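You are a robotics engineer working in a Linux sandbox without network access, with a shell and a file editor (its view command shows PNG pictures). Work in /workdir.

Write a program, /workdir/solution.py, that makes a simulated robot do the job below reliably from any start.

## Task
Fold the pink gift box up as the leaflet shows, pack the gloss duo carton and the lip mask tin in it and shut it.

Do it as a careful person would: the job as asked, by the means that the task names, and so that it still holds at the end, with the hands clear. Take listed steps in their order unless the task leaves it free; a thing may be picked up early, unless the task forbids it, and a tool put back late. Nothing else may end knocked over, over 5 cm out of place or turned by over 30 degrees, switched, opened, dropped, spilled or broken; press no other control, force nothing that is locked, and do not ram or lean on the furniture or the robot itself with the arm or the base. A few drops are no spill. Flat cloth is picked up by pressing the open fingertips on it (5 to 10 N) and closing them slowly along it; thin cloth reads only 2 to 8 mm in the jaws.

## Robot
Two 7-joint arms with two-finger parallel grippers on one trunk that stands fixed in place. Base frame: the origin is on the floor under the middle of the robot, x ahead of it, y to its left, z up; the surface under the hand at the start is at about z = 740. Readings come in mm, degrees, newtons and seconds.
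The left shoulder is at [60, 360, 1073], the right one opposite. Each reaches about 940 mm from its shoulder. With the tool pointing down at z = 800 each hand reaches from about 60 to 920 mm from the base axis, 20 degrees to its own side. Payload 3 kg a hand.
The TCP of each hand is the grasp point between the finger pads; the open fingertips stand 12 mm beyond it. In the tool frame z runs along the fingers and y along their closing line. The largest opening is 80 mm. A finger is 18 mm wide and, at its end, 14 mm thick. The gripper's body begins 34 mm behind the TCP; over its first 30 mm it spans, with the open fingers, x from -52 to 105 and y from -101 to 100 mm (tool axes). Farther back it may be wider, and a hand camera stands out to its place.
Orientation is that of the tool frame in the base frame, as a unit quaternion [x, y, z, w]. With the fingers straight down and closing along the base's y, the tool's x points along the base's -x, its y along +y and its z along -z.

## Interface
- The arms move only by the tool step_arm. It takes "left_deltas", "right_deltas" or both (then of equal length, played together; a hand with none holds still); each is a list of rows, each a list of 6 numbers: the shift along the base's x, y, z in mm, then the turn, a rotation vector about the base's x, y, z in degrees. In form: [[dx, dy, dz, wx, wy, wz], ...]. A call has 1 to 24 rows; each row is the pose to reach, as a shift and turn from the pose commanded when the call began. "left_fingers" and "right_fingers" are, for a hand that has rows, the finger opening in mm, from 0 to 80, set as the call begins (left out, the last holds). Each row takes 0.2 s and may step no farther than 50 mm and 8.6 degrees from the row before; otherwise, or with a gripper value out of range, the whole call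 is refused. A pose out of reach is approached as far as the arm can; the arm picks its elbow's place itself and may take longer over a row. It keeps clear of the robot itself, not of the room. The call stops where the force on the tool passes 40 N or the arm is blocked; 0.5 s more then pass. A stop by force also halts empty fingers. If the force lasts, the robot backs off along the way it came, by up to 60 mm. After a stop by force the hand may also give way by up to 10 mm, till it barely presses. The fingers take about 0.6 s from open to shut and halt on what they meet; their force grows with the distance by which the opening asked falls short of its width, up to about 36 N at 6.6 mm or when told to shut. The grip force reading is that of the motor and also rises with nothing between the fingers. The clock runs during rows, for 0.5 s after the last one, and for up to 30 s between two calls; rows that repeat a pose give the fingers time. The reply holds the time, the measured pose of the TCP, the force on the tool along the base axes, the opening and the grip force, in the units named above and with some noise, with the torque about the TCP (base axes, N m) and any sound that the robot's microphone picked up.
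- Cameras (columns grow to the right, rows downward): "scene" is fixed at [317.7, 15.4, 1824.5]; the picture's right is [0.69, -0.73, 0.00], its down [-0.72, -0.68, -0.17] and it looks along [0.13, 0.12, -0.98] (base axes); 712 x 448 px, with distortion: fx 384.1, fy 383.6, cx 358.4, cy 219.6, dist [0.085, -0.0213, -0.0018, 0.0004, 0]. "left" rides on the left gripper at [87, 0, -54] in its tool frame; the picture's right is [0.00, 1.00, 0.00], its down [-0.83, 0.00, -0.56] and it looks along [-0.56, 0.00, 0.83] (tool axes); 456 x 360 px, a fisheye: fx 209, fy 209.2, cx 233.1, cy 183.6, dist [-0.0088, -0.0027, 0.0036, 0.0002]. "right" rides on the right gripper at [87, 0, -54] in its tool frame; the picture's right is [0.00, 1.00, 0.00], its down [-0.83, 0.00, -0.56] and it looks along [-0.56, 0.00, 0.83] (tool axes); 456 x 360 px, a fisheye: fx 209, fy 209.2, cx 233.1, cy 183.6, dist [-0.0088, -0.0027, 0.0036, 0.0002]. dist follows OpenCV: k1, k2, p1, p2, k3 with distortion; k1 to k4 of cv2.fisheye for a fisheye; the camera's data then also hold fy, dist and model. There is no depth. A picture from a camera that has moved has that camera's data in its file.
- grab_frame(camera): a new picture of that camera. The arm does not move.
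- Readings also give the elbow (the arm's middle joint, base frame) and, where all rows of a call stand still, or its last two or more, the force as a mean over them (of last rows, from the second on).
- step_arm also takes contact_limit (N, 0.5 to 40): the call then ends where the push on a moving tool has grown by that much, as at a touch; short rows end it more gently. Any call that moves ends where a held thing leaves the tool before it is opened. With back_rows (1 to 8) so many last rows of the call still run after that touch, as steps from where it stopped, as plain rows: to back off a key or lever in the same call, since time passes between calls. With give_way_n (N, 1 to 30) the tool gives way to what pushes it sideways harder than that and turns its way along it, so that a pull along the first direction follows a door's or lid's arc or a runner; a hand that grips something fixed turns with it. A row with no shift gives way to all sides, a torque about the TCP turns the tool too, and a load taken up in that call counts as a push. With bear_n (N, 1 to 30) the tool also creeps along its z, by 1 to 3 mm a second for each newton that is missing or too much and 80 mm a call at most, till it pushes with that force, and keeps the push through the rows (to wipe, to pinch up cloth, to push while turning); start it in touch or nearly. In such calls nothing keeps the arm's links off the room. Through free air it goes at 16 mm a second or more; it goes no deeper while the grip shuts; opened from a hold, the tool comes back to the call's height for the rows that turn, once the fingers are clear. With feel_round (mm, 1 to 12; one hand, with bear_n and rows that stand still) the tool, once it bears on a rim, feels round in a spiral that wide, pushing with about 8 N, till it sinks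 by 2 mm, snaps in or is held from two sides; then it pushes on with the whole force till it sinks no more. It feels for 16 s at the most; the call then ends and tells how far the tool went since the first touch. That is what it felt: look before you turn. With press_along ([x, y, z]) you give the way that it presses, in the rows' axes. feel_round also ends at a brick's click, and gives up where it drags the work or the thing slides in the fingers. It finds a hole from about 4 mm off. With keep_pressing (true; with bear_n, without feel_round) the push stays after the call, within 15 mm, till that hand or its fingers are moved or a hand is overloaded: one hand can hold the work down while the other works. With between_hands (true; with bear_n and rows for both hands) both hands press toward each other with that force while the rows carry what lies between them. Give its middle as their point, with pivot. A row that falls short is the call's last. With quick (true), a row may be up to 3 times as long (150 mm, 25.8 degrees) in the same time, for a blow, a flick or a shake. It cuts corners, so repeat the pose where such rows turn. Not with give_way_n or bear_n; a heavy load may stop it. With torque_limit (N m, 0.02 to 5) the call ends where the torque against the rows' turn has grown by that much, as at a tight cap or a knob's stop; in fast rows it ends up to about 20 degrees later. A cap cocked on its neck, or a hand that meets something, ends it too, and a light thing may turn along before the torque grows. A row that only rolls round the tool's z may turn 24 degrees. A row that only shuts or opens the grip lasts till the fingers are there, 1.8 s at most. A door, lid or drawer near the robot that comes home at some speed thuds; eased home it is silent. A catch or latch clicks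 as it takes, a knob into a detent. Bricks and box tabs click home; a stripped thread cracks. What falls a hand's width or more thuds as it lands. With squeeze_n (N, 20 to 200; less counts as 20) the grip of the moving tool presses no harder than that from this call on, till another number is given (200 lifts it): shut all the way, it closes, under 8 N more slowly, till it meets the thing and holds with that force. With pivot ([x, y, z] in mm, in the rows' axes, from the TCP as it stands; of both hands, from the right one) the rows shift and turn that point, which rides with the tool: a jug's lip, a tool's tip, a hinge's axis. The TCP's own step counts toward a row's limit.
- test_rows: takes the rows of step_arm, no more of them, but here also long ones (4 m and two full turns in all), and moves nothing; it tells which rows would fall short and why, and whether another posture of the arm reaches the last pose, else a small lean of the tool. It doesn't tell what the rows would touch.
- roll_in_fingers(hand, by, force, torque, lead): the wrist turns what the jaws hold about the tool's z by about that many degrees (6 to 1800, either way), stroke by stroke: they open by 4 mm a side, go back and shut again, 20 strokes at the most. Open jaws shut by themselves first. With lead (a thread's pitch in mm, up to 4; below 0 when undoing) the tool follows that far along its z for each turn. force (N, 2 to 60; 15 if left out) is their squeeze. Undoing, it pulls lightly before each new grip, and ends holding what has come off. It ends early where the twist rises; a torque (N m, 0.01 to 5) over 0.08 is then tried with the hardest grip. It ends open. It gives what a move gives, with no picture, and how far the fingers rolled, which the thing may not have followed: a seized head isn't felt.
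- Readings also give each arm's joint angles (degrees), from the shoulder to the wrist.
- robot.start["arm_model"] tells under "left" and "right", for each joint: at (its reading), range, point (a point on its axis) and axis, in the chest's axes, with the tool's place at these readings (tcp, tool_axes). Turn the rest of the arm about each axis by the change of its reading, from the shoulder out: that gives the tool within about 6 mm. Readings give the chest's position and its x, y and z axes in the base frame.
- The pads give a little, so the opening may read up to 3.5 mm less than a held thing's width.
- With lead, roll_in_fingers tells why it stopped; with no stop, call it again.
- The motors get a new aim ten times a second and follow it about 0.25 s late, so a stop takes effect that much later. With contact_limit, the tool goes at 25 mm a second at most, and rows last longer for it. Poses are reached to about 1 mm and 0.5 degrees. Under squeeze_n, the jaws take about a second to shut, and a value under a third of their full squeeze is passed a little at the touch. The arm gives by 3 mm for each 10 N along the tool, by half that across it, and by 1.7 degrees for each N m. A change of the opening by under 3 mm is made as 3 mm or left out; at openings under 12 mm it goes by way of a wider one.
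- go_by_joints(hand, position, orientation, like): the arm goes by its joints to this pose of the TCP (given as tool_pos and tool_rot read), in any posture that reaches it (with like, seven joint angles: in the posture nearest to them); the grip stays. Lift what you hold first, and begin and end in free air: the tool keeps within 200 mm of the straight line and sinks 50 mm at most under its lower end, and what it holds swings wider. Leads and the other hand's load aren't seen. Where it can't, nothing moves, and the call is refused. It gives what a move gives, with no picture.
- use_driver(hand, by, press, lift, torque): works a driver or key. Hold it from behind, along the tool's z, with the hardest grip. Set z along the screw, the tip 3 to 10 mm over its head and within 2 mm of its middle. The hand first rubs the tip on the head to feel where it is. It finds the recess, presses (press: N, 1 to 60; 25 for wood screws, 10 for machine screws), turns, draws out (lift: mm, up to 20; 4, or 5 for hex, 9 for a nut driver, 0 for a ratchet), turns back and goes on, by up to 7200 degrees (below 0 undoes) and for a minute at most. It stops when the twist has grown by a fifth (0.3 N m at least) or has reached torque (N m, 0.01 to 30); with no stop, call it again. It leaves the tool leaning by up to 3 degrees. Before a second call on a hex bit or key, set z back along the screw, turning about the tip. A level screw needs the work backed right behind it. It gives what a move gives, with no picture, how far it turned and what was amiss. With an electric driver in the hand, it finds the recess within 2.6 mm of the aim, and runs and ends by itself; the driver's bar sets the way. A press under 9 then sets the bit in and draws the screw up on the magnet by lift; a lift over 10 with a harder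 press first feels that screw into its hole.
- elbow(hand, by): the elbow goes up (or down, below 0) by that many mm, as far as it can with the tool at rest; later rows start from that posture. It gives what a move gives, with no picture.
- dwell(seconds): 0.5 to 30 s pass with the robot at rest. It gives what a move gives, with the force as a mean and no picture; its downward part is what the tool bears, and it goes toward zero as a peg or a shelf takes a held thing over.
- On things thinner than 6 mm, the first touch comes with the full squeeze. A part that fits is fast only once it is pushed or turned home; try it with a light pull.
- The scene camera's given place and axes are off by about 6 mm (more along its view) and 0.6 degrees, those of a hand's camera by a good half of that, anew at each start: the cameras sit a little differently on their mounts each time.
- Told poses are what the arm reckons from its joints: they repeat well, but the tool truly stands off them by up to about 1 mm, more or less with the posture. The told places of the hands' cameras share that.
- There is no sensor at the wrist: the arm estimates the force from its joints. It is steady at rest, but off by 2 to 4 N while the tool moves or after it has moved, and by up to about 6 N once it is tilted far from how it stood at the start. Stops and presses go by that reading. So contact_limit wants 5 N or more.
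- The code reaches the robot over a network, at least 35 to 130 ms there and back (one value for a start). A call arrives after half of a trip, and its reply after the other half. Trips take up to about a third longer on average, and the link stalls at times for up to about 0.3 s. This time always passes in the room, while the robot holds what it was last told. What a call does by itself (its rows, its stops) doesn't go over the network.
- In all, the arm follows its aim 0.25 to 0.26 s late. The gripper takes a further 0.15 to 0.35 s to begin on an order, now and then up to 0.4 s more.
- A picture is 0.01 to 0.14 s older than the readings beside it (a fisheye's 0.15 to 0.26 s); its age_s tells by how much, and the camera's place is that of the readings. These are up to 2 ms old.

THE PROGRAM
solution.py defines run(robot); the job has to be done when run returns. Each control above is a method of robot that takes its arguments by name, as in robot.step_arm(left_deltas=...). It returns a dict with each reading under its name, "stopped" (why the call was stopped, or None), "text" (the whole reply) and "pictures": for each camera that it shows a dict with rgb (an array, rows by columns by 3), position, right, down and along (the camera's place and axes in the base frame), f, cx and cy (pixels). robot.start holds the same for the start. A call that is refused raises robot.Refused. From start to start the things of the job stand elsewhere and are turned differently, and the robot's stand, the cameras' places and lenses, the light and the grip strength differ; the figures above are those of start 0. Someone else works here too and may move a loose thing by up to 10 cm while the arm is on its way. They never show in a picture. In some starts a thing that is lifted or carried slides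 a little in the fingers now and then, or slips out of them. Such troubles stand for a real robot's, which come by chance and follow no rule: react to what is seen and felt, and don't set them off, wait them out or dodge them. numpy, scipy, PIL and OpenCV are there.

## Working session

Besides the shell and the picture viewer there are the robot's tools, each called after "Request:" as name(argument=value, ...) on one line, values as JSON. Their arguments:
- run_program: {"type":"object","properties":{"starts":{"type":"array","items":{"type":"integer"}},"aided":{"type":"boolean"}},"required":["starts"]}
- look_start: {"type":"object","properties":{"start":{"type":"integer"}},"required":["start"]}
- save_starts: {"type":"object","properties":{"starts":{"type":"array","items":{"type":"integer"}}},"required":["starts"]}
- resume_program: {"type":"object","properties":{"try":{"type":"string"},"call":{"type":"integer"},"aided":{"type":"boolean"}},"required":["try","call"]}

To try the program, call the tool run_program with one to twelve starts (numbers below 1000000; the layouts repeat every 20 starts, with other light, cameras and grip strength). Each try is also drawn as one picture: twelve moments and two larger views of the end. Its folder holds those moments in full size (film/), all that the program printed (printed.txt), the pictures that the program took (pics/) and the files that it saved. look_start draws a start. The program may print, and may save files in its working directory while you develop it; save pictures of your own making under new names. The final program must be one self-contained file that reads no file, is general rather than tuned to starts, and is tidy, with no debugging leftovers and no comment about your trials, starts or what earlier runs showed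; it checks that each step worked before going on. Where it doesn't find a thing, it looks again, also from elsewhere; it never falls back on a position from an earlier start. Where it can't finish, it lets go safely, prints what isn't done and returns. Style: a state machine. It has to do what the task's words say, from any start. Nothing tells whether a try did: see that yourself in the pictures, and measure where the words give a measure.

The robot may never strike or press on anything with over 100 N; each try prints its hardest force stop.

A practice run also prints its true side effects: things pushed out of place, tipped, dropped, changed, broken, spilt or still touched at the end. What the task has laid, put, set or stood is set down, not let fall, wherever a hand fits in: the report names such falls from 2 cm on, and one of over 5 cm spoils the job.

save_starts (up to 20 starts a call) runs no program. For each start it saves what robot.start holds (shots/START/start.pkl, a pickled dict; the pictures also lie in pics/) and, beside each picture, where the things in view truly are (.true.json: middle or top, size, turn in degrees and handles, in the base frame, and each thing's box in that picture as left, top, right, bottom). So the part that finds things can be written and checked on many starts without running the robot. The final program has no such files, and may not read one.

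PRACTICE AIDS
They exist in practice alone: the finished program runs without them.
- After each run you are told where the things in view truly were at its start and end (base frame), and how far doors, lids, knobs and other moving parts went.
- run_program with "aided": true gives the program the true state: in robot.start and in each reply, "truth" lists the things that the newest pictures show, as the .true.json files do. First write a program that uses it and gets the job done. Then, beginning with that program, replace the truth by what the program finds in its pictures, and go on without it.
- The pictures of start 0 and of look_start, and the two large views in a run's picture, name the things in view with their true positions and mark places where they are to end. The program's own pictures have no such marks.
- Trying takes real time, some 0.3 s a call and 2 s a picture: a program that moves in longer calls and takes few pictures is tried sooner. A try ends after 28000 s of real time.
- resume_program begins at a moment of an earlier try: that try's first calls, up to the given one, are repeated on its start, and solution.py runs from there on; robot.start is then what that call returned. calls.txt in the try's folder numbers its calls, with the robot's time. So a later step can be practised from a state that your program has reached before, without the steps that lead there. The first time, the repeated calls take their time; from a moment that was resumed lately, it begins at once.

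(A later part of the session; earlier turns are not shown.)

```bash
cd /workdir && cat src/e_arms.py
```

```text
# ---------------------------------------------------------------- the arms

MOST_ROWS = 24
FINGERTIP = 12.0
CAMERA_PLACE, CAMERA_TILT = np.array([87.0, 0.0, -54.0]), 34.2

Pose = namedtuple("Pose", "position rotation")


def oriented(z, x):
    return Rotation.from_matrix(np.column_stack([x, np.cross(z, x), z]))


def camera_at(eye, ahead, tilt):
    """The tool pose that has the camera look down from the eye, tilted ahead, where the fingers are."""
    ahead, tilt = np.asarray(ahead, float), tilt - CAMERA_TILT
    rotation = oriented(ahead * sin(tilt) - UP * cos(tilt), -ahead * cos(tilt) - UP * sin(tilt))
    return Pose(eye - rotation.apply(CAMERA_PLACE), rotation)


def shifted(pose, shift):
    return Pose(pose.position + shift, pose.rotation)


def difference(start, goal):
    """The shift and the turn from one pose to another, as step_arm takes them."""
    return np.r_[goal.position - start.position, (goal.rotation * start.rotation.inv()).as_rotvec(degrees=True)].tolist()


def rows_along(start, way, step, twist):
    rows = []
    for goal in way:
        shift, spin = np.reshape(difference(start, goal), (2, 3))
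        count = math.ceil(max(1, np.linalg.norm(shift) / step, np.linalg.norm(spin) / twist))
        rows += [Pose(start.position + k * shift, Rotation.from_rotvec(k * spin, degrees=True) * start.rotation)
                 for k in np.linspace(0, 1, count + 1)[1:]]
        start = goal
    return rows


class Arms:
    """Moves the hands along lists of poses and keeps the latest readings."""

    def __init__(self, robot):
        self.robot, self.reply = robot, robot.start
        self.errors = dict.fromkeys(HANDS, 0.0)
        self.aims = {hand: self.pose(hand) for hand in HANDS}
        self.clicks = 0
        self.carrying = None

    def pose(self, hand):
        return Pose(np.add(self.reply[f"{hand}_tool_pos"], self.errors[hand]), Rotation.from_quat(self.reply[f"{hand}_tool_rot"]))

    def opening(self, hand):
        return self.reply[f"{hand}_gripper_width"]

    def grips(self, hand):
        return self.opening(hand) > 1.5 and self.reply[f"{hand}_grasp_force"] > 6

    def force(self, hand):
        return np.array(self.reply[f"{hand}_force"], float)

    def take_bearings(self, hands):
        """Reckon the next moves from where these hands stand."""
        self.aims.update({hand: self.pose(hand) for hand in hands})

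    def picture(self, hand):
        return self.robot.grab_frame(camera=hand)["pictures"][hand]

    def call(self, control, **arguments):
        try:
            self.reply = getattr(self.robot, control)(**arguments)
        except self.robot.Refused as refusal:
            raise Trouble(f"{control} was refused: {refusal}") from refusal
        self.clicks += self.reply["text"].count("click")

    def move(self, ways, fingers=None, step=40, twist=7.5, settle=0, leeway=12, **options):
        """Play each hand's way, all together. Only a move with a contact_limit may end early, at a touch."""
        rows = {hand: rows_along(self.aims[hand], way, step, twist) for hand, way in ways.items()}
        count = max(map(len, rows.values())) + settle
        rows = {hand: (poses + poses[-1:] * count)[:count] for hand, poses in rows.items()}
        deltas = {f"{hand}_deltas": [difference(self.aims[hand], pose) for pose in poses[:MOST_ROWS]] for hand, poses in rows.items()}
        self.call("step_arm", **deltas, **{f"{hand}_fingers": width for hand, width in (fingers or {}).items()}, **options)
        done, stop = min(count, MOST_ROWS), self.reply["stopped"]
        if stop:
            rows = {hand: rows.get(hand, [self.aims[hand]] * count) for hand in HANDS}
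            self.take_bearings(HANDS)
            if "contact_limit" in options and "left the tool" not in stop:
                return
            if self.carrying or "left the tool" not in stop:
                raise Trouble(f"the arm {stop}")
            done = min(int(re.search(r"\d+", stop).group()), count) - 1
        else:
            self.aims.update({hand: poses[done - 1] for hand, poses in rows.items()})
            short = [hand for hand in rows if f"{hand} hand out of reach" in self.reply["text"]]
            self.take_bearings(rows if "bear_n" in options else short)
            if any(np.linalg.norm(self.aims[hand].position - rows[hand][done - 1].position) > leeway for hand in short):
                raise Trouble("a pose is out of reach")
        if done < count:
            self.move({hand: poses[done:] for hand, poses in rows.items()}, None, 45, 8, 0, leeway, **options)

    def touches(self, hand, pose, force, step):
        """Feel toward a pose. Returns whether something was met on the way."""
        self.move({hand: [pose]}, step=step, settle=1, contact_limit=force)
        return bool(self.reply["stopped"])

    def set_fingers(self, hand, opening, settle=5):
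        self.move({hand: [self.aims[hand]]}, {hand: opening}, settle=settle)
        return self.opening(hand)

    def lift(self, hand, height=80):
        self.move({hand: [shifted(self.aims[hand], UP * z) for z in (10, height)]})

    def wait(self, seconds):
        self.call("dwell", seconds=seconds)
```

```bash
cd /workdir && cat src/f_bench.py
```

```text
# ---------------------------------------------------------------- looking at the box and handling it

Good = namedtuple("Good", "name find hand length width offset heading")
GOODS = (Good("gloss duo carton", find_carton, "left", CARTON_LENGTH, CARTON_WIDTH, 27, -90),
         Good("lip mask tin", find_tin, "right", TIN_WIDTH, TIN_WIDTH, 42, 0))
GRIP_HEIGHT = 5.0
VANTAGES = ((30, 260), (-20, 340), (80, 320))


class Bench:
    """What the robot knows of the table, and the hand movements that the job is made of."""

    def __init__(self, robot):
        self.arms = Arms(robot)
        self.mounts = {hand: np.zeros(len(MOUNT_SPREAD)) for hand in HANDS}
        self.front, self.rear = HANDS
        self.box = Box(0, 0, 90)
        self.station = None
        self.expected = {}
        self.places = {}

    def end_of(self, hand):
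        return 1 if hand == self.front else -1

    def fingertips_at(self, point, along, camera_side, spot):
        axes = self.box.axes
        return Pose(self.box.world(point) - axes @ (spot + FINGERTIP * along), oriented(axes @ along, axes @ camera_side))

    def abreast(self, hand, point, lean=35, roll=0, top=-9, far=0):
        """Fingers side by side across the box, the hand leaning to its own end with the camera on top.

        The point is met by the spot of the fingertips that lies so far to the top and the far side."""
        end = self.end_of(hand)
        along, camera_side, across = turn((0, 1, 0), roll).apply(
            [(0, -end * sin(lean), -cos(lean)), (0, -end * cos(lean), sin(lean)), (1, 0, 0)])
        return self.fingertips_at(point, along, camera_side, top * camera_side + far * across)

    def in_line(self, point, lean=0, ahead=0):
        """One finger ahead of the other along the box, the hand leaning toward the front."""
        along, across = turn((1, 0, 0), -lean).apply([(0, 0, -1), (0, 1, 0)])
        return self.fingertips_at(point, along, np.array([-1.0, 0, 0]), ahead * across)

    def way_to(self, hand, goal):
        """A way to the goal that passes over all of the box."""
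        clear = TABLE_Z + self.box.height() + 65
        return [shifted(pose, UP * max(0, clear - pose.position[2])) for pose in (self.arms.aims[hand], goal)] + [goal]

    def look(self, hands=HANDS):
        state = {hand: (*self.arms.pose(hand), self.arms.opening(hand)) for hand in HANDS}
        return [View(hand, self.arms.picture(hand), state, self.mounts[hand]) for hand in hands]

    def track(self, views, expected=None):
        """Bring the box's pose and the expected folds up to date. Returns how far the box has moved."""
        before, found = self.box, follow_box(self.box, views, expected or {})
        if not found:
            raise Trouble("the box is not to be made out")
        self.box = found
        return found.offset_from(before).max()

    def confirm(self, hands, expected=None):
        """Look from where these hands are, to make sure that the box is still about where it was."""
        if self.track(self.look(hands), expected) > 15:
            raise Trouble("the box has moved")

    def inspect(self):
        """Look at the box with both hands, if need be from several places, and measure the folds being worked on."""
        folds = {**self.box.folds, **self.expected}
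        eyes = {self.front: 100 if folds["top"] > 45 > folds["front"] + 25 else 170, self.rear: -400 if folds["back"] > 20 else -240}
        for u, z in VANTAGES:
            goals = {hand: camera_at(self.box.world((u, v, z)), self.end_of(hand) * self.box.axes[:, 1], -11) for hand, v in eyes.items()}
            self.arms.move({hand: self.way_to(hand, goal) for hand, goal in goals.items()}, dict.fromkeys(HANDS, 80), settle=1, leeway=150)
            with suppress(Trouble):
                self.track(self.look(), self.expected)
                self.expected = {}
                return
        raise Trouble("the box is not to be made out from anywhere")

    def hover(self, goals, fingers):
        """Bring hands to their goals over the box, and see that it has not moved meanwhile."""
        self.arms.move({hand: [goal] for hand, goal in goals.items()}, fingers, settle=2)
        self.arms.take_bearings(goals)
        self.confirm(list(goals))

    def press(self, hand, pose_at, force):
        """Bear down with this force on what lies at height 0 of pose_at(height)."""
        self.arms.move({hand: [pose_at(5)]})
        idle, height = min(self.arms.force(hand)[2], 3), 0.7 - force / 5
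        for _ in range(5):
            self.arms.move({hand: [pose_at(height)]}, step=3, settle=1)
            missing = force - (self.arms.force(hand)[2] - idle)
            if missing < 2.5:
                break
            height -= missing / 4
        if missing > force / 2:
            raise Trouble("the hand finds nothing to bear on")

    def hold(self, hand, u, v, force=24, lean=42, opening=60):
        """Keep a flat part of the card down on the table with the fingertips."""
        def pose_at(height):
            return self.abreast(hand, (u, v, 2 * HALF_CARD + height), lean)

        self.hover({hand: pose_at(75)}, {hand: opening})
        self.press(hand, pose_at, force)
        self.confirm([hand])

    def drag(self):
        """Slide the box to its station under the fingertips of both hands, which slip and so go a little farther."""
        marks = {self.front: -138, self.rear: -300} if self.box.height() > 10 else {self.front: 60, self.rear: -180}

        def fingertips(hand, box, height):
            outward, lean = self.end_of(hand) * self.station.axes[:, 1], 20 if hand == self.front else 40
            along, camera_side = -outward * sin(lean) - UP * cos(lean), -outward * cos(lean) + UP * sin(lean)
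            point = box.world((0, marks[hand], 2 * HALF_CARD + height))
            return Pose(point - FINGERTIP * along + 9 * camera_side, oriented(along, camera_side))

        self.hover({hand: fingertips(hand, self.box, 70) for hand in HANDS}, dict.fromkeys(HANDS, 0))
        self.arms.move({hand: [fingertips(hand, self.box, height) for height in (6, 0)] for hand in HANDS}, step=20)
        change = self.station.pose - self.box.pose
        change[2] = wrap(change[2])
        steps = np.linspace(0, 1, 2 + int(np.linalg.norm(change * (1, 1, 4)) / 4))
        between = [Box(*(self.box.pose + k * change), self.box.folds) for k in np.r_[0, 0, steps][:, None] * (1.2, 1.1, 1.5)]
        self.arms.move({hand: [fingertips(hand, box, 0) for box in between] for hand in HANDS}, bear_n=8, press_along=[0, 0, -1])
        self.box.pose += change

    def break_flanks(self, flanks, v, hinge, length):
        """Push in on the edges of flat flanks and lift them, which breaks their creases.

        Two opposite flanks are pushed against each other, a single one against a holding hand."""
        def along(stops):
            return {hand: [self.abreast(hand, (e * u, v + e * (28 + apart), z), 40, e * roll, far=e * 40) for u, z, roll, apart in stops]
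                    for hand, e in pushers.items()}

        arms, edge = self.arms, hinge + length
        pushers = {self.front if e == FAR else self.rear: e for _, e in flanks}
        for holder in set(HANDS) - set(pushers):
            self.hold(holder, self.end_of(holder) * 62, v + self.end_of(holder) * 28, 28, 40, 0)
        self.hover({hand: way[0] for hand, way in along([(edge + 13, 100, 3, 30)]).items()}, dict.fromkeys(pushers, 80))
        arms.move(along([(edge + 9, 8, 3, 0)]))
        arms.move(along([(edge + 5, -1, 3, 0)]), step=2, settle=1)
        arms.move(along([(edge - 7, -1.5, 3, 0), (edge - 7, -1.5, 3, 0), (edge - 9, 4, -2, 0)]), step=1.5, settle=2)
        arms.move(along([(hinge - 11 + length * cos(a), length * sin(a), -2, 0) for a in range(10, 45, 5)]), step=5, settle=1)
        arms.move(along([(edge + 4, length * sin(40), 0, 0), (edge + 10, 70, 0, 20)]), step=10)

    def fold_over(self, hand, pose_at, hinge, length, slope, angle):
        """Get a finger under a raised panel, stand it up and hold it past upright so that it sets.

        pose_at(x, z) puts the finger's pad at x, measured outward, and height z."""
        reach, rising = length - 11, []
        for a in range(20, 91, 10):
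            z = min(max(5, length * sin(a) - 10), reach)
            slant = (length * sin(a) - z) * math.tan(math.radians(min(slope, 90 - a)))
            rising.append(pose_at(hinge + length * cos(a) - slant - 2 + 4 * sin(a), z))
        over = [pose_at(hinge + reach * cos(a) + 2 * sin(a), reach * sin(a) + 2 - 2 * cos(a)) for a in np.linspace(100, angle, 6)]
        self.arms.move({hand: [pose_at(hinge + length + 10, 75)]}, {hand: 60})
        self.arms.move({hand: [pose_at(hinge + length + 8, 5)]})
        self.arms.move({hand: rising}, step=5, settle=1)
        self.arms.move({hand: over}, step=8)
        self.arms.wait(4)
        self.arms.move({hand: over[::-1] + [pose_at(hinge + 10, reach), pose_at(hinge + 24, reach)]}, step=8)
        self.arms.move({hand: [pose_at(hinge + 24, 75)]}, step=20)

    def fold_flank(self, e, v, hinge, length, angle):
        self.fold_over(self.rear, lambda u, z: self.abreast(self.rear, (e * u, v, z), 35, e * 12, far=e * 30),
                       hinge, length, 12, angle)

    def fold_ear(self, hand, e, start, angle):
        """Sweep the outer finger round a corner of the floor, so that the ear there turns inward.

        It pushes low down, or the side wall would lean in and jam the ear on the card below."""
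        def pose_at(a, off=10.5, above=0):
            point = 91 - 43 * sin(a) + off * cos(a), EAR_HINGE + 43 * cos(a) + off * sin(a), np.interp(a, [90, 140], [11, 24]) + above
            return self.abreast(hand, np.multiply(point, (e, self.end_of(hand), 1)), 30, top=0, far=e * 27)

        over = [pose_at(a) for a in np.linspace(100, angle, 6)]
        self.arms.move({hand: [pose_at(start, 26, 75), pose_at(start, 26)]}, {hand: 40})
        self.arms.move({hand: [pose_at(a) for a in np.arange(start, 95, 10)] + over}, step=10)
        self.arms.wait(4)
        self.arms.move({hand: over[::-1] + [pose_at(90), pose_at(80), pose_at(70), pose_at(70, above=75)]}, step=15)

    def straighten_side(self, hand, e):
        stops = (124, 75), (124, 32), (105, 32), (119, 32), (119, 75)
        way = [self.abreast(hand, (e * u, self.end_of(hand) * 50, z), 30, top=0) for u, z in stops]
        self.arms.move({hand: way[:2]}, {hand: 0})
        self.arms.move({hand: way[2:3]}, step=6, settle=1)
        self.arms.move({hand: way[3:]}, step=15)

    def tray_grip(self, angle):
        """The front hand's pose on the front wall when the tray's rear is tipped up by this angle."""
        return self.in_line((0, END_HINGE - 3.5 + 28 * sin(angle), 28 + min(angle, 1)), angle)

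    def grip_tray(self):
        self.hover({self.front: self.in_line((0, 78, 100))}, {self.front: 40})
        self.arms.move({self.front: [self.tray_grip(0)]}, step=15)
        if not 4 < self.arms.set_fingers(self.front, 0) < 16:
            raise Trouble("the front wall is not between the fingers")

    def draw_tray(self):
        """Draw the box to its station by its front wall."""
        self.grip_tray()
        self.box.pose = self.station.pose.copy()
        self.arms.move({self.front: [shifted(self.arms.aims[self.front], UP), self.tray_grip(2)]}, step=15, twist=2)
        self.arms.move({self.front: [self.tray_grip(0)]})
        self.arms.set_fingers(self.front, 40)

    def slip_under_lid(self, u, v, opening):
        """Tip the tray up by its front wall, slide the rear fingers under the lid's end and set it down."""
        arms, front, rear = self.arms, self.front, self.rear
        self.grip_tray()
        arms.move({front: [self.tray_grip(7)]}, twist=2)
        nose = [self.abreast(rear, (u, *point), 42, top=9) for point in ((-336, 100), (-336, 15), (v, 14))]
        arms.move({rear: nose[:2]}, {rear: opening}, step=25)
        blocked = not arms.grips(front) or arms.touches(rear, nose[2], 8, step=5)
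        arms.move({front: [self.tray_grip(0)]}, twist=2)
        if blocked:
            raise Trouble("the fingers do not get under the lid")

    def under_lid(self, angle):
        """The rear fingers under the lid while it swings up with the back wall."""
        point = 0, -END_HINGE - 185 * cos(angle) - HALF_CARD * sin(angle), 185 * sin(angle) - max(0, 14 - angle / 3)
        return self.abreast(self.rear, point, min(60, 42 + angle / 2), top=9)

    def swing_lid(self, start, angle, rest):
        """Raise the lid with the rear fingers, hold it so that the back crease sets, and let it sink again."""
        arms, rear = self.arms, self.rear
        arms.move({rear: [self.under_lid(a) for a in np.r_[start:angle:10, angle]]}, step=15)
        arms.wait(5)
        away = self.abreast(rear, (0, -340, 185 * sin(rest - 18) + 15), 45, top=9)
        arms.move({rear: [self.under_lid(a) for a in np.linspace(angle, rest - 12, 7)] + [away]}, step=20)

    def over_good(self, place, height):
        """Fingers down, astride a good that lies along the place's heading with its underside at this height."""
        return Pose(np.r_[place.centre, TABLE_Z + height + GRIP_HEIGHT + FINGERTIP],
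                    oriented(-UP, (-cos(place.heading), -sin(place.heading), 0)))

    def find_good(self, good):
        """Look for a good from over where it was last seen, then from farther up and around."""
        arms, hand = self.arms, good.hand
        last = self.places.get(good.name, np.array([500.0, 350.0 if hand == "left" else -300.0]))
        for dx, dy, z in ((-60, 0, 240), (-80, 60, 400), (-80, -120, 420), (-20, 150, 420)):
            goal = camera_at(np.r_[last + (dx, dy), TABLE_Z + z], (1, 0, 0), 25)
            arms.move({hand: self.way_to(hand, goal)}, {hand: 80}, settle=1, leeway=150)
            place = good.find(self.look([hand])[0])
            if place:
                self.places[good.name] = place.centre
                return place
        raise Trouble(f"the {good.name} is not to be seen")

    def pick(self, good, place):
        arms, hand = self.arms, good.hand
        for _ in range(4):
            aim = Place(place.centre, place.heading or 0)
            arms.move({hand: [self.over_good(aim, 70)]}, {hand: 80}, settle=1)
            place = good.find(self.look([hand])[0])
            if not place:
                raise Trouble(f"the {good.name} is no longer under the hand")
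            self.places[good.name] = place.centre
            if np.linalg.norm(place.centre - aim.centre) < 10:
                break
        place = Place(place.centre, aim.heading + wrap((place.heading or 0) - aim.heading, 180))
        arms.move({hand: [self.over_good(place, 25)]}, step=15)
        if arms.touches(hand, self.over_good(place, 0), 10, step=5):
            raise Trouble(f"the fingers do not pass round the {good.name}")
        if abs(arms.set_fingers(hand, 0, settle=8) - good.width + 2) > 5:
            raise Trouble(f"the {good.name} is not between the fingers")
        arms.carrying = good
        arms.move({hand: [shifted(arms.aims[hand], UP * 14)]}, step=6)

    def carry(self, good, stops):
        """Carry the held good through stops, each a place and the height of its underside."""
        for place, height in stops:
            try:
                self.arms.move({good.hand: [self.over_good(place, height)]}, step=25, twist=6)
            finally:
                self.places[good.name] = self.arms.pose(good.hand).position[:2]
            if not self.arms.grips(good.hand):
                raise Trouble(f"the {good.name} has slipped out")

    def set_down(self, good, floor=0):
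        """Lower the held good till it stands on something, and let it go."""
        arms, hand = self.arms, good.hand
        position, rotation = arms.aims[hand]
        arms.carrying = None
        if arms.grips(hand):
            arms.touches(hand, Pose(np.r_[position[:2], TABLE_Z + floor + GRIP_HEIGHT + FINGERTIP - 2], rotation), 6, step=4)
        arms.set_fingers(hand, good.width + 9)
        arms.lift(hand, 90)

    def let_go(self):
        """Put down what is carried, open what grips, and back both hands out along their fingers."""
        arms = self.arms
        arms.take_bearings(HANDS)
        if arms.carrying:
            self.set_down(arms.carrying)
        for hand in filter(arms.grips, HANDS):
            arms.set_fingers(hand, min(80, arms.opening(hand) + 25))
        arms.move({hand: [shifted(aim, aim.rotation.apply((0, 0, -50)))] for hand, aim in arms.aims.items()}, step=10, leeway=60)
```

```bash
cd /workdir && cat src/g_job.py
```

```text
# ---------------------------------------------------------------- the job

EDGE_MARGIN = 158.0
LEAFLET_MARGIN = 212.0
WORKROOM = 335.0
SURVEYS = ((370, 290, -250), (300, 150, -380), (440, 420, -120), (330, 330, -200))
MOST_TRIES = 5
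MOST_TROUBLES = 25


class Job(Bench):
    """The state machine. Each state sees whether its step is done; if so it names the next state,
    if not it does the step, looks at the result and names itself."""

    def __init__(self, robot):
        super().__init__(robot)
        self.step = self.survey
        self.tries = Counter()
        self.locked = False
        self.packed = []

    def begin(self, step, expected=(), most=MOST_TRIES):
        """Count a try at a step, and note which folds it should change. Returns the number of earlier tries."""
        self.step, self.expected = step, dict(expected)
        self.tries[step.__name__] += 1
        if self.tries[step.__name__] > most:
            raise GiveUp(f"it did not come about in {most} tries")
        return self.tries[step.__name__] - 1

    def survey(self):
        """Find the blank, the goods and the free part of the table, and set the cameras right on the blank."""
        x, *ys = SURVEYS[self.begin(self.survey)]
        self.arms.move({hand: [camera_at((x, y, TABLE_Z + 440), (1, 0, 0), 15)] for hand, y in zip(HANDS, ys)},
                       dict.fromkeys(HANDS, 0), settle=2, leeway=150)
        views = self.look()
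        edge, self.box = find_table_edge(views), Box(500, 0, 90)
        if edge is None or find_box(self.box, views) < 0.35:
            raise Trouble("the table's edge or the blank is not to be seen")
        for good in GOODS:
            place = good.find(views[HANDS.index(good.hand)])
            if place:
                self.places[good.name] = place.centre
        x, y, _ = self.box.world((0, (INNER_EDGE + FLAP_EDGE) / 2, 0))
        for dx, dy, z, sideways, tilt in (-150, 180, 265, 0, 25), (-70, 200, 150, 0, 20), (30, 230, 165, 1, 0), (30, 250, 265, 1, -11):
            ways = {hand: [camera_at((max(x + dx, 360), y + e * dy, TABLE_Z + z), (1 - sideways, e * sideways, 0), tilt)]
                    for hand, e in zip(HANDS, (1, -1))}
            self.arms.move(ways, dict.fromkeys(HANDS, 80), settle=2, leeway=150)
            views += self.look()
        if refine(self.box, views, reaches=(10, 6, 3, 2.5, 2.5), mounts=self.mounts) < 0.85:
            raise Trouble("the pictures of the blank do not agree")
        self.arms.errors = {hand: np.r_[mount[6:], 0] for hand, mount in self.mounts.items()}
        self.arms.take_bearings(HANDS)
        self.choose_station(edge, find_leaflet_foot(views, edge[:, 0].mean() + 290))
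        return self.clear_goods

    def choose_station(self, edge, foot):
        """Where the blank is best folded: square to the table, clear of the robot and of the leaflet."""
        facing = 1 if self.box.axes[1, 1] > 0 else -1
        self.front, self.rear = HANDS[::facing]
        nearest = edge[abs(edge[:, 1]) < 300, 0].max() + EDGE_MARGIN
        farthest = nearest if foot is None else foot[abs(foot[:, 1]) < 200, 0].min(initial=np.inf) - LEAFLET_MARGIN
        self.station = Box(max(nearest, min(farthest, 520)), 30 * facing, 90 * facing)

    def clear_goods(self):
        """Set the goods out of the room that the hands need."""
        self.begin(self.clear_goods, most=8)
        for good in GOODS:
            place = self.find_good(good)
            end, v = self.end_of(good.hand), self.station.local(np.r_[place.centre, TABLE_Z])[1]
            if end * v < WORKROOM + good.width / 2 + (good.length - good.width) / 2 * abs(sin(place.heading or 0)):
                spot = self.station.world((15, end * (WORKROOM + good.width / 2 + 15), 0))
                self.pick(good, place)
                self.carry(good, [(Place(spot[:2], 0), 14)])
                self.set_down(good)
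                return self.clear_goods
        self.inspect()
        return self.at_station(self.start_sides)

    def at_station(self, step, shift=(0, 0)):
        """Go on with a step once the box is at its station, which moves by the shift."""
        self.station.pose[:2] = self.station.world((*shift, 0))[:2]
        self.step = step
        return self.move_box

    def move_box(self):
        if (self.box.offset_from(self.station) < np.add((6, 13), 1.5 * self.tries["move_box"])).all():
            self.tries["move_box"] = 0
            return self.step
        self.tries["move_box"] += 1
        if self.tries["move_box"] > 2 * MOST_TRIES:
            raise GiveUp("the box does not follow the fingers")
        if self.locked:
            self.draw_tray()
        else:
            self.drag()
        self.inspect()
        return self.move_box

    def start_sides(self):
        flat = self.box.short_of(10, SIDES)
        if not flat:
            return self.fold_sides
        self.begin(self.start_sides, dict.fromkeys(flat, 20))
        self.break_flanks(flat, 0, 91, 46)
        self.inspect()
        return self.start_sides

    def fold_sides(self):
        low = self.box.short_of(76, SIDES)
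        if not low:
            return self.fold_back_ears
        again = self.begin(self.fold_sides, dict.fromkeys(low, 83))
        self.hold(self.front, 0, 114, 18)
        for _, e in low[::-1]:
            self.fold_flank(e, 10, 91, 46, 157 + 5 * again)
        self.inspect()
        return self.fold_sides

    def fold_ears(self, step, ears, hand, holder):
        again = self.begin(step, dict.fromkeys(ears + SIDES, 85))
        self.hold(holder, 0, 114 if holder == self.front else -122)
        for kind, e in ears:
            self.fold_ear(hand, e, max(0, self.box.folds[kind, e] - 5), 155 + 5 * again)
            self.straighten_side(hand, e)
        self.inspect()
        return step

    def fold_back_ears(self):
        ears = self.box.short_of(70, BACK_EARS)
        return self.fold_ears(self.fold_back_ears, ears, self.rear, self.front) if ears else self.fold_front_ears

    def fold_front_ears(self):
        ears = self.box.short_of(70, FRONT_EARS)
        return self.fold_ears(self.fold_front_ears, ears, self.front, self.rear) if ears else self.start_roll

    def start_roll(self):
        """Break the crease at the front wall's top by pushing in on the blank's end and lifting it."""
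        def pad(v, z, lean):
            return self.in_line((0, v, z), lean, ahead=20)

        if self.box.folds["top"] > 9:
            return self.crease_roll
        again = self.begin(self.start_roll, {"front": 0, "top": 17, "inner": 3})
        arms, front, edge = self.arms, self.front, 178
        self.hold(self.rear, 0, -122)
        arms.move({front: [pad(edge + 10, 80, 5), pad(edge + 8, 8, 5)]}, {front: 40})
        arms.move({front: [pad(edge + 5, -1, 5)]}, step=2, settle=1)
        arms.move({front: [pad(edge - 5 - again, -1, 5)]}, step=1.5, settle=1)
        arms.move({front: [pad(edge - 6.3 - again, 3, 1)]}, step=1.5, settle=1)
        arms.move({front: [pad(123 - again + 48 * cos(a), 48 * sin(a), a / 3) for a in range(10, 56, 5)]}, step=5, settle=5)
        arms.move({front: [pad(edge + 4, 34, 18), pad(edge + 15, 80, 10)]}, step=10)
        self.inspect()
        return self.start_roll

    def crease_roll(self):
        """Fold the inner wall back over the front wall, so that it stays standing."""
        if self.box.folds["top"] > 62:
            return self.raise_front
        again = self.begin(self.crease_roll, {"front": 0, "top": 77, "inner": 4})
        self.hold(self.rear, 0, -122)
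        self.fold_over(self.front, lambda v, z: self.in_line((0, v, z), 15, ahead=30), 129, 50, 15, 150 + 5 * again)
        self.inspect()
        return self.crease_roll

    def raise_front(self):
        """Take the standing inner wall between the fingers and carry the front wall up by it."""
        def grip(front, inner, push=0, beyond=13):
            reach = 45 - push
            point = 0, END_HINGE + reach * cos(front) + beyond * cos(inner - 3), 1.5 + reach * sin(front) + beyond * sin(inner - 3)
            return self.in_line(point, 90 - inner)

        if self.box.folds["front"] > 30:
            return self.lock_front
        self.begin(self.raise_front, {"front": 44, "top": 65})
        arms, front = self.arms, self.front
        self.hold(self.rear, 0, -122)
        arms.move({front: [grip(0, 83, beyond=65)]}, {front: 50})
        arms.move({front: [grip(0, 83)]}, step=10)
        if arms.set_fingers(front, 0) > 8:
            raise Trouble("the fingers do not close on the inner wall")
        arms.move({front: [grip(0, 83, 7)]}, step=2, settle=1)
        arms.move({front: [grip(a, min(83 + a, 118), 7 - a / 15) for a in range(10, 100, 10)]}, step=4, twist=4)
        arms.wait(2)
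        arms.set_fingers(front, 80)
        arms.move({front: [self.in_line((0, 90, 75), -15), self.in_line((0, 110, 110))]}, step=15)
        self.inspect()
        return self.raise_front

    def lock_front(self):
        """Push the front wall upright, roll the inner wall over the ears and pinch its tabs home."""
        def pad(v, z, lean, opening):
            return self.in_line((0, v, z), lean, ahead=opening / 2)

        if self.locked:
            self.box.folds.update({"front": 89, "top": 83, "inner": 96, **dict.fromkeys(FRONT_EARS, 90)})
            return self.at_station(self.start_wings, (0, 140))
        self.begin(self.lock_front, {"front": 89, "top": 82, "inner": 97, **dict.fromkeys(SIDES, 89)})
        arms, front = self.arms, self.front
        self.hold(self.rear, 0, -122)
        arms.move({front: [pad(175, 90, 35, 50), pad(170, 32, 35, 50)]}, {front: 50}, step=20)
        arms.move({front: [pad(84, 32, 35, 50), pad(82, 33, 35, 50)]}, step=5, settle=1)
        arms.move({front: [pad(83, 34, 35, 42)]}, {front: 42}, settle=3)
        arms.move({front: [pad(83, 34, 3, 42), pad(83, 30, 0, 42), pad(83, 20, 0, 42)]}, step=3, twist=3, settle=1)
        arms.move({front: [self.in_line((0, 72, 20))]}, step=3)
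        arms.set_fingers(front, 26)
        arms.move({front: [self.in_line((0, 71, 15)), self.in_line((0, 71, 7)), self.in_line((0, 73, 7))]}, step=2, settle=1)
        pinched = arms.set_fingers(front, 0, settle=8)
        for lean in [8, 10] + [12] * 16:
            if arms.clicks < 2:
                rocked = self.in_line((0, 73, 7), lean) if pinched > 10.5 else self.in_line((0, 78, 7), -lean)
                arms.move({front: [rocked]}, {front: 0}, twist=2, settle=2)
                arms.move({front: [self.in_line((0, 77, 7))]}, {front: 0}, twist=2, settle=2)
                pinched = arms.opening(front)
        if pinched > 16:
            self.expected.update(front=52, top=72, inner=40)
        arms.set_fingers(front, 40)
        self.inspect()
        self.locked = arms.clicks >= 2 and self.box.folds["front"] > 82
        return self.lock_front

    def start_wings(self):
        flat = self.box.short_of(10, WINGS)
        if not flat:
            return self.fold_wings
        self.begin(self.start_wings, dict.fromkeys(flat, 20))
        self.break_flanks(flat, -216, 87, 35)
        self.inspect()
        return self.start_wings

    def fold_wings(self):
        low = self.box.short_of(88, WINGS)
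        if not low:
            return self.fold_flap
        again = self.begin(self.fold_wings, dict.fromkeys(low, 94))
        self.hold(self.front, 0, -150, 18, 33)
        for _, e in low[::-1]:
            self.fold_flank(e, -240, 87, 35, 172 + 3 * again)
        self.inspect()
        return self.fold_wings

    def fold_flap(self):
        """Crease the flap no farther than upright: its spring is what will hold the lid shut."""
        def nose(v, z):
            return self.abreast(rear, (-30, v, z), 42, top=9)

        def on_lid(height):
            return self.abreast(front, (45, -195, 2 * HALF_CARD + height), 30)

        if self.box.folds["flap"] > 35:
            return self.at_station(self.start_back, (55, 0))
        again = self.begin(self.fold_flap, {"flap": 52})
        arms, front, rear = self.arms, self.front, self.rear
        self.slip_under_lid(-30, -298 + 2 * again, 0)
        arms.move({front: [arms.aims[front]] * 5 + [shifted(arms.aims[front], 80 * UP)]}, {front: 40})
        arms.move({front: [self.abreast(front, (45, -100, 110), 30), on_lid(70)]}, {front: 0})
        self.press(front, on_lid, 18)
        self.confirm(HANDS, {"flap": 30})
        arms.move({rear: [nose(FLAP_HINGE - 1 - 26 * cos(a) - 2.5 * sin(a), 26 * sin(a)) for a in np.linspace(55, 105, 5)]}, step=5)
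        arms.wait(4)
        arms.move({rear: [nose(-305, 26), nose(-320, 80)]}, step=8)
        self.inspect()
        return self.fold_flap

    def start_back(self):
        """Raise the lid part way, short of the arm that holds the tray, so that it stays off the table."""
        if self.box.folds["back"] > 12:
            return self.raise_back
        self.begin(self.start_back, {"back": 22, "flap": 52})
        self.slip_under_lid(0, -268, 40)
        self.swing_lid(10, 72, 22)
        self.arms.set_fingers(self.front, 40)
        self.inspect()
        return self.start_back

    def raise_back(self):
        start = self.box.folds["back"]
        if start > 33:
            return self.pack
        self.begin(self.raise_back, {"back": 42, "flap": 52})
        self.steady_front()
        self.arms.move({self.rear: [self.abreast(self.rear, (0, -345, z), 42, top=9) for z in (100, 20)]}, {self.rear: 40})
        self.swing_lid(10, 100, 42)
        self.inspect()
        return self.raise_back

    def pack(self):
        """Carry each good low over the table to the tray, lift it over the wall and set it down inside."""
        def stops(*points):
            across = wrap(self.box.pose[2] - 90, 180)
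            return [(Place(self.box.world((u, v, 0))[:2], across + heading), height) for u, v, heading, height in points]

        waiting = [good for good in GOODS if good.name not in self.packed]
        if not waiting:
            return self.bend_lid
        self.begin(self.pack, most=10)
        good = waiting[0]
        place = self.find_good(good)
        if (abs(self.box.local(np.r_[place.centre, TABLE_Z])[:2]) < (SIDE_HINGE - 22, END_HINGE - 22)).all():
            self.packed.append(good.name)
            self.inspect()
            return self.pack
        self.pick(good, place)
        spot = self.end_of(good.hand) * good.offset, -3, good.heading
        beside, watcher = ((spot[0], 162, good.heading), self.rear) if good.hand == self.front else ((-162, -3, 0), self.front)
        if good.hand == self.rear and self.box.local(np.r_[place.centre, TABLE_Z])[0] > -140:
            self.carry(good, stops((-162, -370, 0, 14)))
        self.carry(good, stops((*beside, 14)))
        self.confirm([watcher])
        self.carry(good, stops((*beside, WALL + 16), (*spot, WALL + 16), (*spot, 22)))
        self.set_down(good, 2 * HALF_CARD)
        return self.pack

    def steady_front(self):
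        """Keep the tray down by the top of its front wall."""
        def pose_at(height):
            return self.abreast(self.front, (0, 80, WALL + 0.5 + height), 65)

        self.arms.move({self.front: [self.abreast(self.front, (0, 110, 130), 30)]}, {self.front: 60})
        self.hover({self.front: pose_at(40)}, {self.front: 60})
        self.press(self.front, pose_at, 14)

    def bend_lid(self):
        """Swing the back wall up against the ears and crease the lid over it."""
        def pushing(b):
            lean = 62 - b / 3
            off = HALF_CARD + 9 * abs(sin(lean - 90 + b))
            return self.abreast(rear, (0, -END_HINGE + 130 * sin(b) - off * cos(b), WALL + 130 * cos(b) + off * sin(b)), lean, top=0)

        if self.box.folds["lid"] > 22:
            return self.shut_lid
        self.begin(self.bend_lid, {"back": 50, "lid": 36})
        arms, rear = self.arms, self.rear
        self.steady_front()
        arms.move({rear: [self.abreast(rear, (0, -340, 100), 50, top=9)]}, {rear: 40})
        arms.move({rear: [self.under_lid(a) for a in range(22, 96, 8)] + [pushing(b) for b in range(12, 67, 6)]}, step=15)
        arms.wait(3)
        arms.move({rear: [pushing(b) for b in (50, 35, 20, 5, -10)] + [self.abreast(rear, (0, -170, 200), 30)]}, step=20)
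        self.inspect()
        return self.bend_lid

    def shut_lid(self):
        """Push the back wall upright at its top, so that the wings clear the ears, and bring the lid down."""
        def knuckle(v, z, lean=18):
            return self.in_line((0, v, z), -lean, ahead=54)

        folds = self.box.folds
        if folds["back"] > 80 and folds["back"] + folds["lid"] > 172:
            return None
        if folds["lid"] < 22:
            return self.bend_lid
        self.begin(self.shut_lid, {"back": 88, "lid": 94, "flap": 85})
        arms, rear, b = self.arms, self.rear, min(57, folds["lid"] + 10)
        self.steady_front()
        arms.move({rear: [knuckle(-230, 210), knuckle(-175, 48)]}, {rear: 80})
        arms.move({rear: [knuckle(-115, 46), knuckle(-88, 49)]}, step=8, settle=1)
        arms.move({rear: [knuckle(-83 + 60 * sin(b), WALL + 1 + 60 * cos(b), 36)]}, step=8, settle=1)
        arms.move({rear: [self.straddle(b) for b in (57, 62, 66)]}, step=8, settle=1)
        self.box.folds.update(back=51, lid=48)
        self.tuck_flap()
        arms.move({rear: [self.straddle(b) for b in (86, 89, 91)]}, step=3, settle=1)
        arms.wait(5)
        away = self.box.axes @ [0, -1, 0]
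        arms.move({rear: [shifted(arms.aims[rear], 6 * away + 5 * UP), shifted(arms.aims[rear], 30 * away + 80 * UP)]}, step=15)
        self.inspect()
        return self.shut_lid

    def straddle(self, b):
        """The rear fingers astride the lid's crease, one behind the back wall, one on the lid at b from upright."""
        gap = HALF_CARD - 1.5 * cos(b) + 12.5 * sin(b)
        return self.in_line((0, -83, 33), b - 90 - math.degrees(math.asin(gap / 80)), ahead=-40)

    def tuck_flap(self):
        """Push the flap's edge in with the flat ends of the fingers, and give way as it sinks past the front wall."""
        def ends(v, z, lean=82):
            return self.abreast(front, (0, v, z), lean, top=0)

        arms, front, rear = self.arms, self.front, self.rear
        arms.move({front: [shifted(arms.aims[front], 8 * UP), ends(116, 70, 75), ends(120, 110, 60)]}, step=12, twist=5)
        arms.move({rear: [self.straddle(70)]}, step=5, settle=2)
        held = Box(*self.box.pose, {**self.box.folds, "back": 90, "lid": 69})
        if fit(held, self.look(), ["lid", "flap"]) > 0.6:
            self.box.pose = held.pose
        idle = arms.force(rear)[2]
        arms.move({rear: [self.straddle(70)], front: [ends(102, 102)]}, step=10, twist=5)
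        arms.move({front: [ends(92, 85), ends(85, 74)]}, step=4, settle=1)
        arms.move({front: [ends(75, 66), ends(66.5, 63)]}, step=4, settle=1)
        for stops in ((72, 66.5, 61), (74, 66.5, 59), (76, 67, 58), (78, 68, 58), (80, 69, 58)), ((82, 71, 58), (83, 74, 58), (84, 78, 58), (84, 84, 60)):
            arms.move({rear: [self.straddle(b) for b, _, _ in stops], front: [ends(v, z) for _, v, z in stops]}, step=15, settle=1)
        arms.move({front: [ends(110, 66), ends(125, 90, 55)]}, step=10)
        if arms.force(rear)[2] > idle + 7:
            raise Trouble("the flap stands on the front wall")

    def recover(self):
        """Let go, look at the box afresh, and take up the step that was cut short."""
        self.let_go()
        if not self.station:
            return self.survey
        self.inspect()
        if self.step == self.clear_goods or (self.box.offset_from(self.station) < (25, 45)).all():
            return self.step
        return self.move_box

    def run(self):
        state, troubles = self.step, 0
        while state:
            try:
                state = state()
            except Trouble as trouble:
                print(f"Trouble at '{self.step.__name__}': {trouble}")
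                troubles += 1
                if troubles > MOST_TROUBLES:
                    raise GiveUp(str(trouble)) from trouble
                state = self.recover


def run(robot):
    job = Job(robot)
    try:
        job.run()
    except (GiveUp, ArithmeticError, ValueError, cv2.error) as reason:
        print(f"Not done: '{job.step.__name__}' and the steps after it; {reason}")
        with suppress(Trouble):
            job.let_go()
```

```bash
cd /workdir && cat dev.py ed.py exp.py looks.py dbg.py; ls runs | tail -20
```

```text
"""development wrapper: logs truth beside the estimates, stores views and states"""
import pickle, numpy as np, time, traceback
import core as C
np.set_printoptions(precision=1, suppress=True, linewidth=200)
SHORT={'front':'F','top':'T','inner':'I','back':'B','lid':'L','flap':'P','side':'s','front ear':'fe','back ear':'be','wing':'w'}
def I(v): return '('+','.join(str(int(round(x))) for x in v)+')'
def short(c): return SHORT[c] if isinstance(c,str) else SHORT[c[0]]+('n' if c[1]<0 else 'f')
RANGE=np.array([[-164.0, 164.0], [-99.0, 99.0], [-164.0, 164.0], [6.0, 174.0], [-164.0, 164.0], [-33.0, 179.0], [-209.0, 119.0]])
OUT=[]
def say(*a):
    OUT.append(' '.join(map(str,a)))
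    if ECHO: print(*a)
ECHO=True
class Proxy:
    def __init__(s,robot,n0=0):
        s.r=robot; s.n=n0; s.start=robot.start; s.Refused=robot.Refused; s.truth={}; s.note(robot.start); s.loud=False; s.last=robot.start; s.joints=[]; s.job=None
    def note(s,r):
        for t in r.get('truth') or []: s.truth[t['name']]=t
    def __getattr__(s,name):
        f=getattr(s.r,name)
        def g(**k):
            r=f(**k); s.n+=1; s.note(r)
            if name!='grab_frame':
                for h in C.HANDS:
                    q=np.array(r[h+'_joint angles']); rg=RANGE; m=np.minimum(q-rg[:,0],rg[:,1]-q)
                    d=np.linalg.norm(np.subtract(r[h+'_tool_pos'],s.last[h+'_tool_pos'])); de=np.linalg.norm(np.subtract(r[h+'_elbow'],s.last[h+'_elbow']))
                    if (m.min()<3 and d>20) or de>d+150: say(f'   j{s.n} {h[0]}',I(q),f'm{m.min():.0f} elbow {de:.0f} tool {d:.0f}')
                    s.joints.append((s.n,h,q,r[h+'_tool_pos'],r[h+'_elbow'],r[h+'_force']))
                s.last=r
            ex=[l for l in r['text'].split('\n') if not l.startswith(('clock','left_','right_','chest','left joints allow','right joints allow','stops so far')) and 'as much as was asked' not in l]
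            if name=='grab_frame': ex=[l for l in ex if 'heard' in l]
            if ex: say('   #',s.n,[l[:100].replace('; the commanded pose is now the me','') for l in ex])
            if s.loud and name!='grab_frame': s.job.status()
            return r
        return g
def true_box(T):
    b=T['pink gift box']; box=C.Box(*b['centre'][:2],C.wrap(b['yaw']+270))
    far='left' if box.axes[1,1]>0 else 'right'; near='right' if far=='left' else 'left'
    for c in C.CREASES:
        if isinstance(c,str): n={'front':'front wall','top':'wall top','inner':'inner wall','back':'back wall','lid':'lid','flap':'lid flap'}[c]
        else: n=(far if c[1]>0 else near)+' '+{'wing':'lid wing'}.get(c[0],c[0])
        box.folds[c]=T.get('pink gift box '+n,{}).get('now',0.0)
    return box
class Dev(C.Job):
    watch=(); stop=None; log=None; loud=(); now=None
    def status(s):
        o=f'     {s.arms.robot.n}'
        r=s.arms.robot.last
        for h,t in ((s.front,'F'),(s.rear,'L')):
            if np.abs(np.subtract(r[h+'_tool_pos'],getattr(s,'_p'+h,0))).max()<0.7 and np.abs(np.subtract(r[h+'_force'],getattr(s,'_f'+h,0))).max()<3 and abs(r[h+'_gripper_width']-getattr(s,'_w'+h,0))<1: continue
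            setattr(s,'_p'+h,r[h+'_tool_pos']); setattr(s,'_f'+h,r[h+'_force']); setattr(s,'_w'+h,r[h+'_gripper_width'])
            p=np.array(r[h+'_tool_pos'])+C.Rotation.from_quat(r[h+'_tool_rot']).apply([0,0,12])
            o+=f" {t} {I(s.box.local(p))} {I(np.array(r[h+'_force'])@s.box.axes)} w{r[h+'_gripper_width']:.0f} g{r[h+'_grasp_force']:.0f}"
        if s.watch and (not isinstance(s.watch,dict) or s.now in s.watch):
            P=s.arms.robot; W=s.watch[s.now] if isinstance(s.watch,dict) else s.watch
            for cam in ('scene',s.rear if any(k in str(W) for k in ('back','flap','lid','wing')) else s.front): P.grab_frame(camera=cam)
            tb=true_box(P.truth); o+=' '+' '.join(f'{short(c)}={tb.folds[c]:.0f}' for c in W)+f" {I(s.box.local(tb.origin)[:2])} t{P.truth['pink gift box']['tilt']}"
        say(o)
    def look(s,hands=C.HANDS):
        views=super().look(hands); P=s.arms.robot
        st={h:(s.arms.pose(h)[0],s.arms.pose(h)[1].as_quat(),s.arms.opening(h)) for h in C.HANDS}
        s.log.append(dict(n=P.n,state=s.now,before=(s.box.pose.copy(),dict(s.box.folds)),expected=None,creases=[],mounts=dict(s.mounts),views=[(v.hand,v.picture,st) for v in views],
            goods={g.name:P.truth.get(g.name) for g in C.GOODS}))
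        return views
    def track(s,views,expected=None):
        P=s.arms.robot; aided='truth' in P.start; creases=list(expected or ()); rec=s.log[-1]; rec.update(expected=dict(expected or {}),creases=creases)
        if aided: tb=true_box(P.truth); rec['truth']=(tb.pose,tb.folds)
        t=time.process_time(); moved=super().track(views,expected); t=time.process_time()-t; rec['after']=(s.box.pose.copy(),dict(s.box.folds))
        slow=f' {t:.0f}s' if t>2.5 or (t>1 and not creases) else ''
        if aided:
            e=s.box.pose-tb.pose; e[2]=C.wrap(e[2])
            if creases or abs(e).max()>2.5 or slow or moved>5: say(f'  {P.n} err{e} moved {moved:.0f}',' '.join(f'{short(c)}={s.box.folds[c]:.0f}/{tb.folds[c]:.0f}' for c in C.CREASES if c in creases or abs(tb.folds[c]-s.box.folds[c])>9)+slow)
        elif creases or moved>5 or slow: say(f'  {P.n} moved {moved:.0f}',' '.join(f'{short(c)}={s.box.folds[c]:.0f}' for c in creases)+slow)
        return moved
    def enter(s,state):
        P=s.arms.robot; new=s.now!=state.__name__; s.now=state.__name__; P.loud=s.now in s.loud
        if new: say(f"[{P.n}] t={s.arms.reply['clock']:.0f} {s.now}",I(s.box.pose))
        d={k:v for k,v in s.__dict__.items() if k not in('arms','log','stop','loud','saved','watch','step')}
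        s.saved[P.n]=pickle.dumps((d,{h:(a[0],a[1].as_quat()) for h,a in s.arms.aims.items()},P.truth,s.arms.clicks,s.step.__name__,s.arms.errors))
        if s.stop and s.now in s.stop.split(): raise SystemExit
        try: return state()
        except C.Trouble as e: say(f'!! {P.n} {s.now}: {str(e)[:110]}',[f.lineno for f in traceback.extract_tb(e.__traceback__)][2:]); s.status(); raise
    def run(s,state=None):
        state,troubles=state or s.survey,0
        while state:
            try: state=s.enter(state)
            except C.Trouble as e:
                print(f"Trouble at '{s.step.__name__}': {str(e)[:90]}"); troubles+=1
                if troubles>8: raise C.GiveUp(str(e))
                state=s.recover
def restore(job,P,src,n):
    d,aims,P.truth,job.arms.clicks,step,job.arms.errors=pickle.loads(pickle.load(open(f'/workdir/runs/{src}/states.pkl','rb'))[n])
    job.__dict__.update(d); job.step=getattr(job,step); job.arms.aims={h:C.Pose(p,C.Rotation.from_quat(q)) for h,(p,q) in aims.items()}
def run(robot,stop=None,resume=None,loud=(),cls=Dev,state=None,watch=(),echo=True):
    global ECHO; ECHO=echo; OUT.clear()
    P=Proxy(robot,resume[1] if resume else 0); job=cls(P); P.job=job
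    job.stop,job.loud,job.log,job.saved=stop,loud,[],{}
    first=None; job.watch=watch
    if resume:
        restore(job,P,*resume); first=getattr(job,state or job.now); job.now=None
    try: job.run(first); print('DONE',P.n)
    except SystemExit: pass
    except Exception as e: print(P.n,repr(e)[:200],[(f.name,f.lineno) for f in traceback.extract_tb(e.__traceback__)][-4:]); job.status()
    finally:
        pickle.dump(job.saved,open('states.pkl','wb')); pickle.dump(job.log,open('looks.pkl','wb')); pickle.dump(P.joints,open('joints.pkl','wb')); open('log.txt','w').write('\n'.join(OUT)+'\n')
def sub(p,*pairs):
    s=open(p).read()
    for a,b in pairs:
        assert s.count(a)==1,(p,a,s.count(a))
        s=s.replace(a,b)
    open(p,'w').write(s)
import dev, numpy as np
from core import *
class X(dev.Dev):
    def shut_lid(self):
        r=super().shut_lid()
        if r is None:
            for k in range(3): self.arms.wait(30)
        return r
import pickle,glob,numpy as np,cv2,sys
import core as C, dev
from dbg import overlay,tile
from scipy.spatial.transform import Rotation
def load(pattern,pred=lambda r:True):
    for f in sorted(sum((glob.glob(f'runs/{p}*/looks.pkl') for p in pattern.split(',')),[])):
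        for r in pickle.load(open(f,'rb')):
            r['run']=f.split('/')[1]
            if pred(r): yield r
def views(r):
    return [C.View(h,p,{a:(b[0],Rotation.from_quat(b[1]),b[2]) for a,b in st.items()},r['mounts'][h]) for h,p,st in r['views']]
def truth(r): return C.Box(*r['truth'][0],r['truth'][1])
def before(r): return C.Box(*r['before'][0],r['before'][1])
import pickle,numpy as np,cv2,math
import core as C
np.set_printoptions(precision=2,suppress=True,linewidth=200)
def mkview(d,hand,mount=None):
    o='left' if hand=='right' else 'right'
    return C.View(hand,d,{hand:(*d['tool'],d['w']),o:(*d['other'],d['wo'])},np.zeros(6) if mount is None else mount)
def overlay(box,view,s=2):
    im=cv2.resize(view.picture['rgb'][:,:,::-1],None,fx=s,fy=s,interpolation=cv2.INTER_CUBIC)
    for e in C.visible_edges(box.frames(),view,C.PANELS):
        for p,o in zip(e.pixels,e.open_behind):
            cv2.circle(im,tuple(int(round(x*16)) for x in (p+0.5)*s-0.5),16,(0,255,0) if o else (0,255,255),-1,cv2.LINE_AA,4)
    return im[::-1,::-1].copy()
def tile(ims,cols):
    h=max(i.shape[0] for i in ims); w=max(i.shape[1] for i in ims)
    ims=[cv2.copyMakeBorder(i,0,h-i.shape[0],0,w-i.shape[1],cv2.BORDER_CONSTANT) for i in ims]
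    while len(ims)%cols: ims.append(np.zeros_like(ims[0]))
    cv2.imwrite('/workdir/tmp/m.png',np.vstack([np.hstack(ims[j:j+cols]) for j in range(0,len(ims),cols)]))
067_start3
068_start0
068_start14
068_start15
068_start3
068_start6
068_start8
069_start14
069_start3
070_start14
071_start14
072_start14
073_start3
074_start3
075_start3
076_start208
077_start21
077_start22
078_start24
078_start26
```

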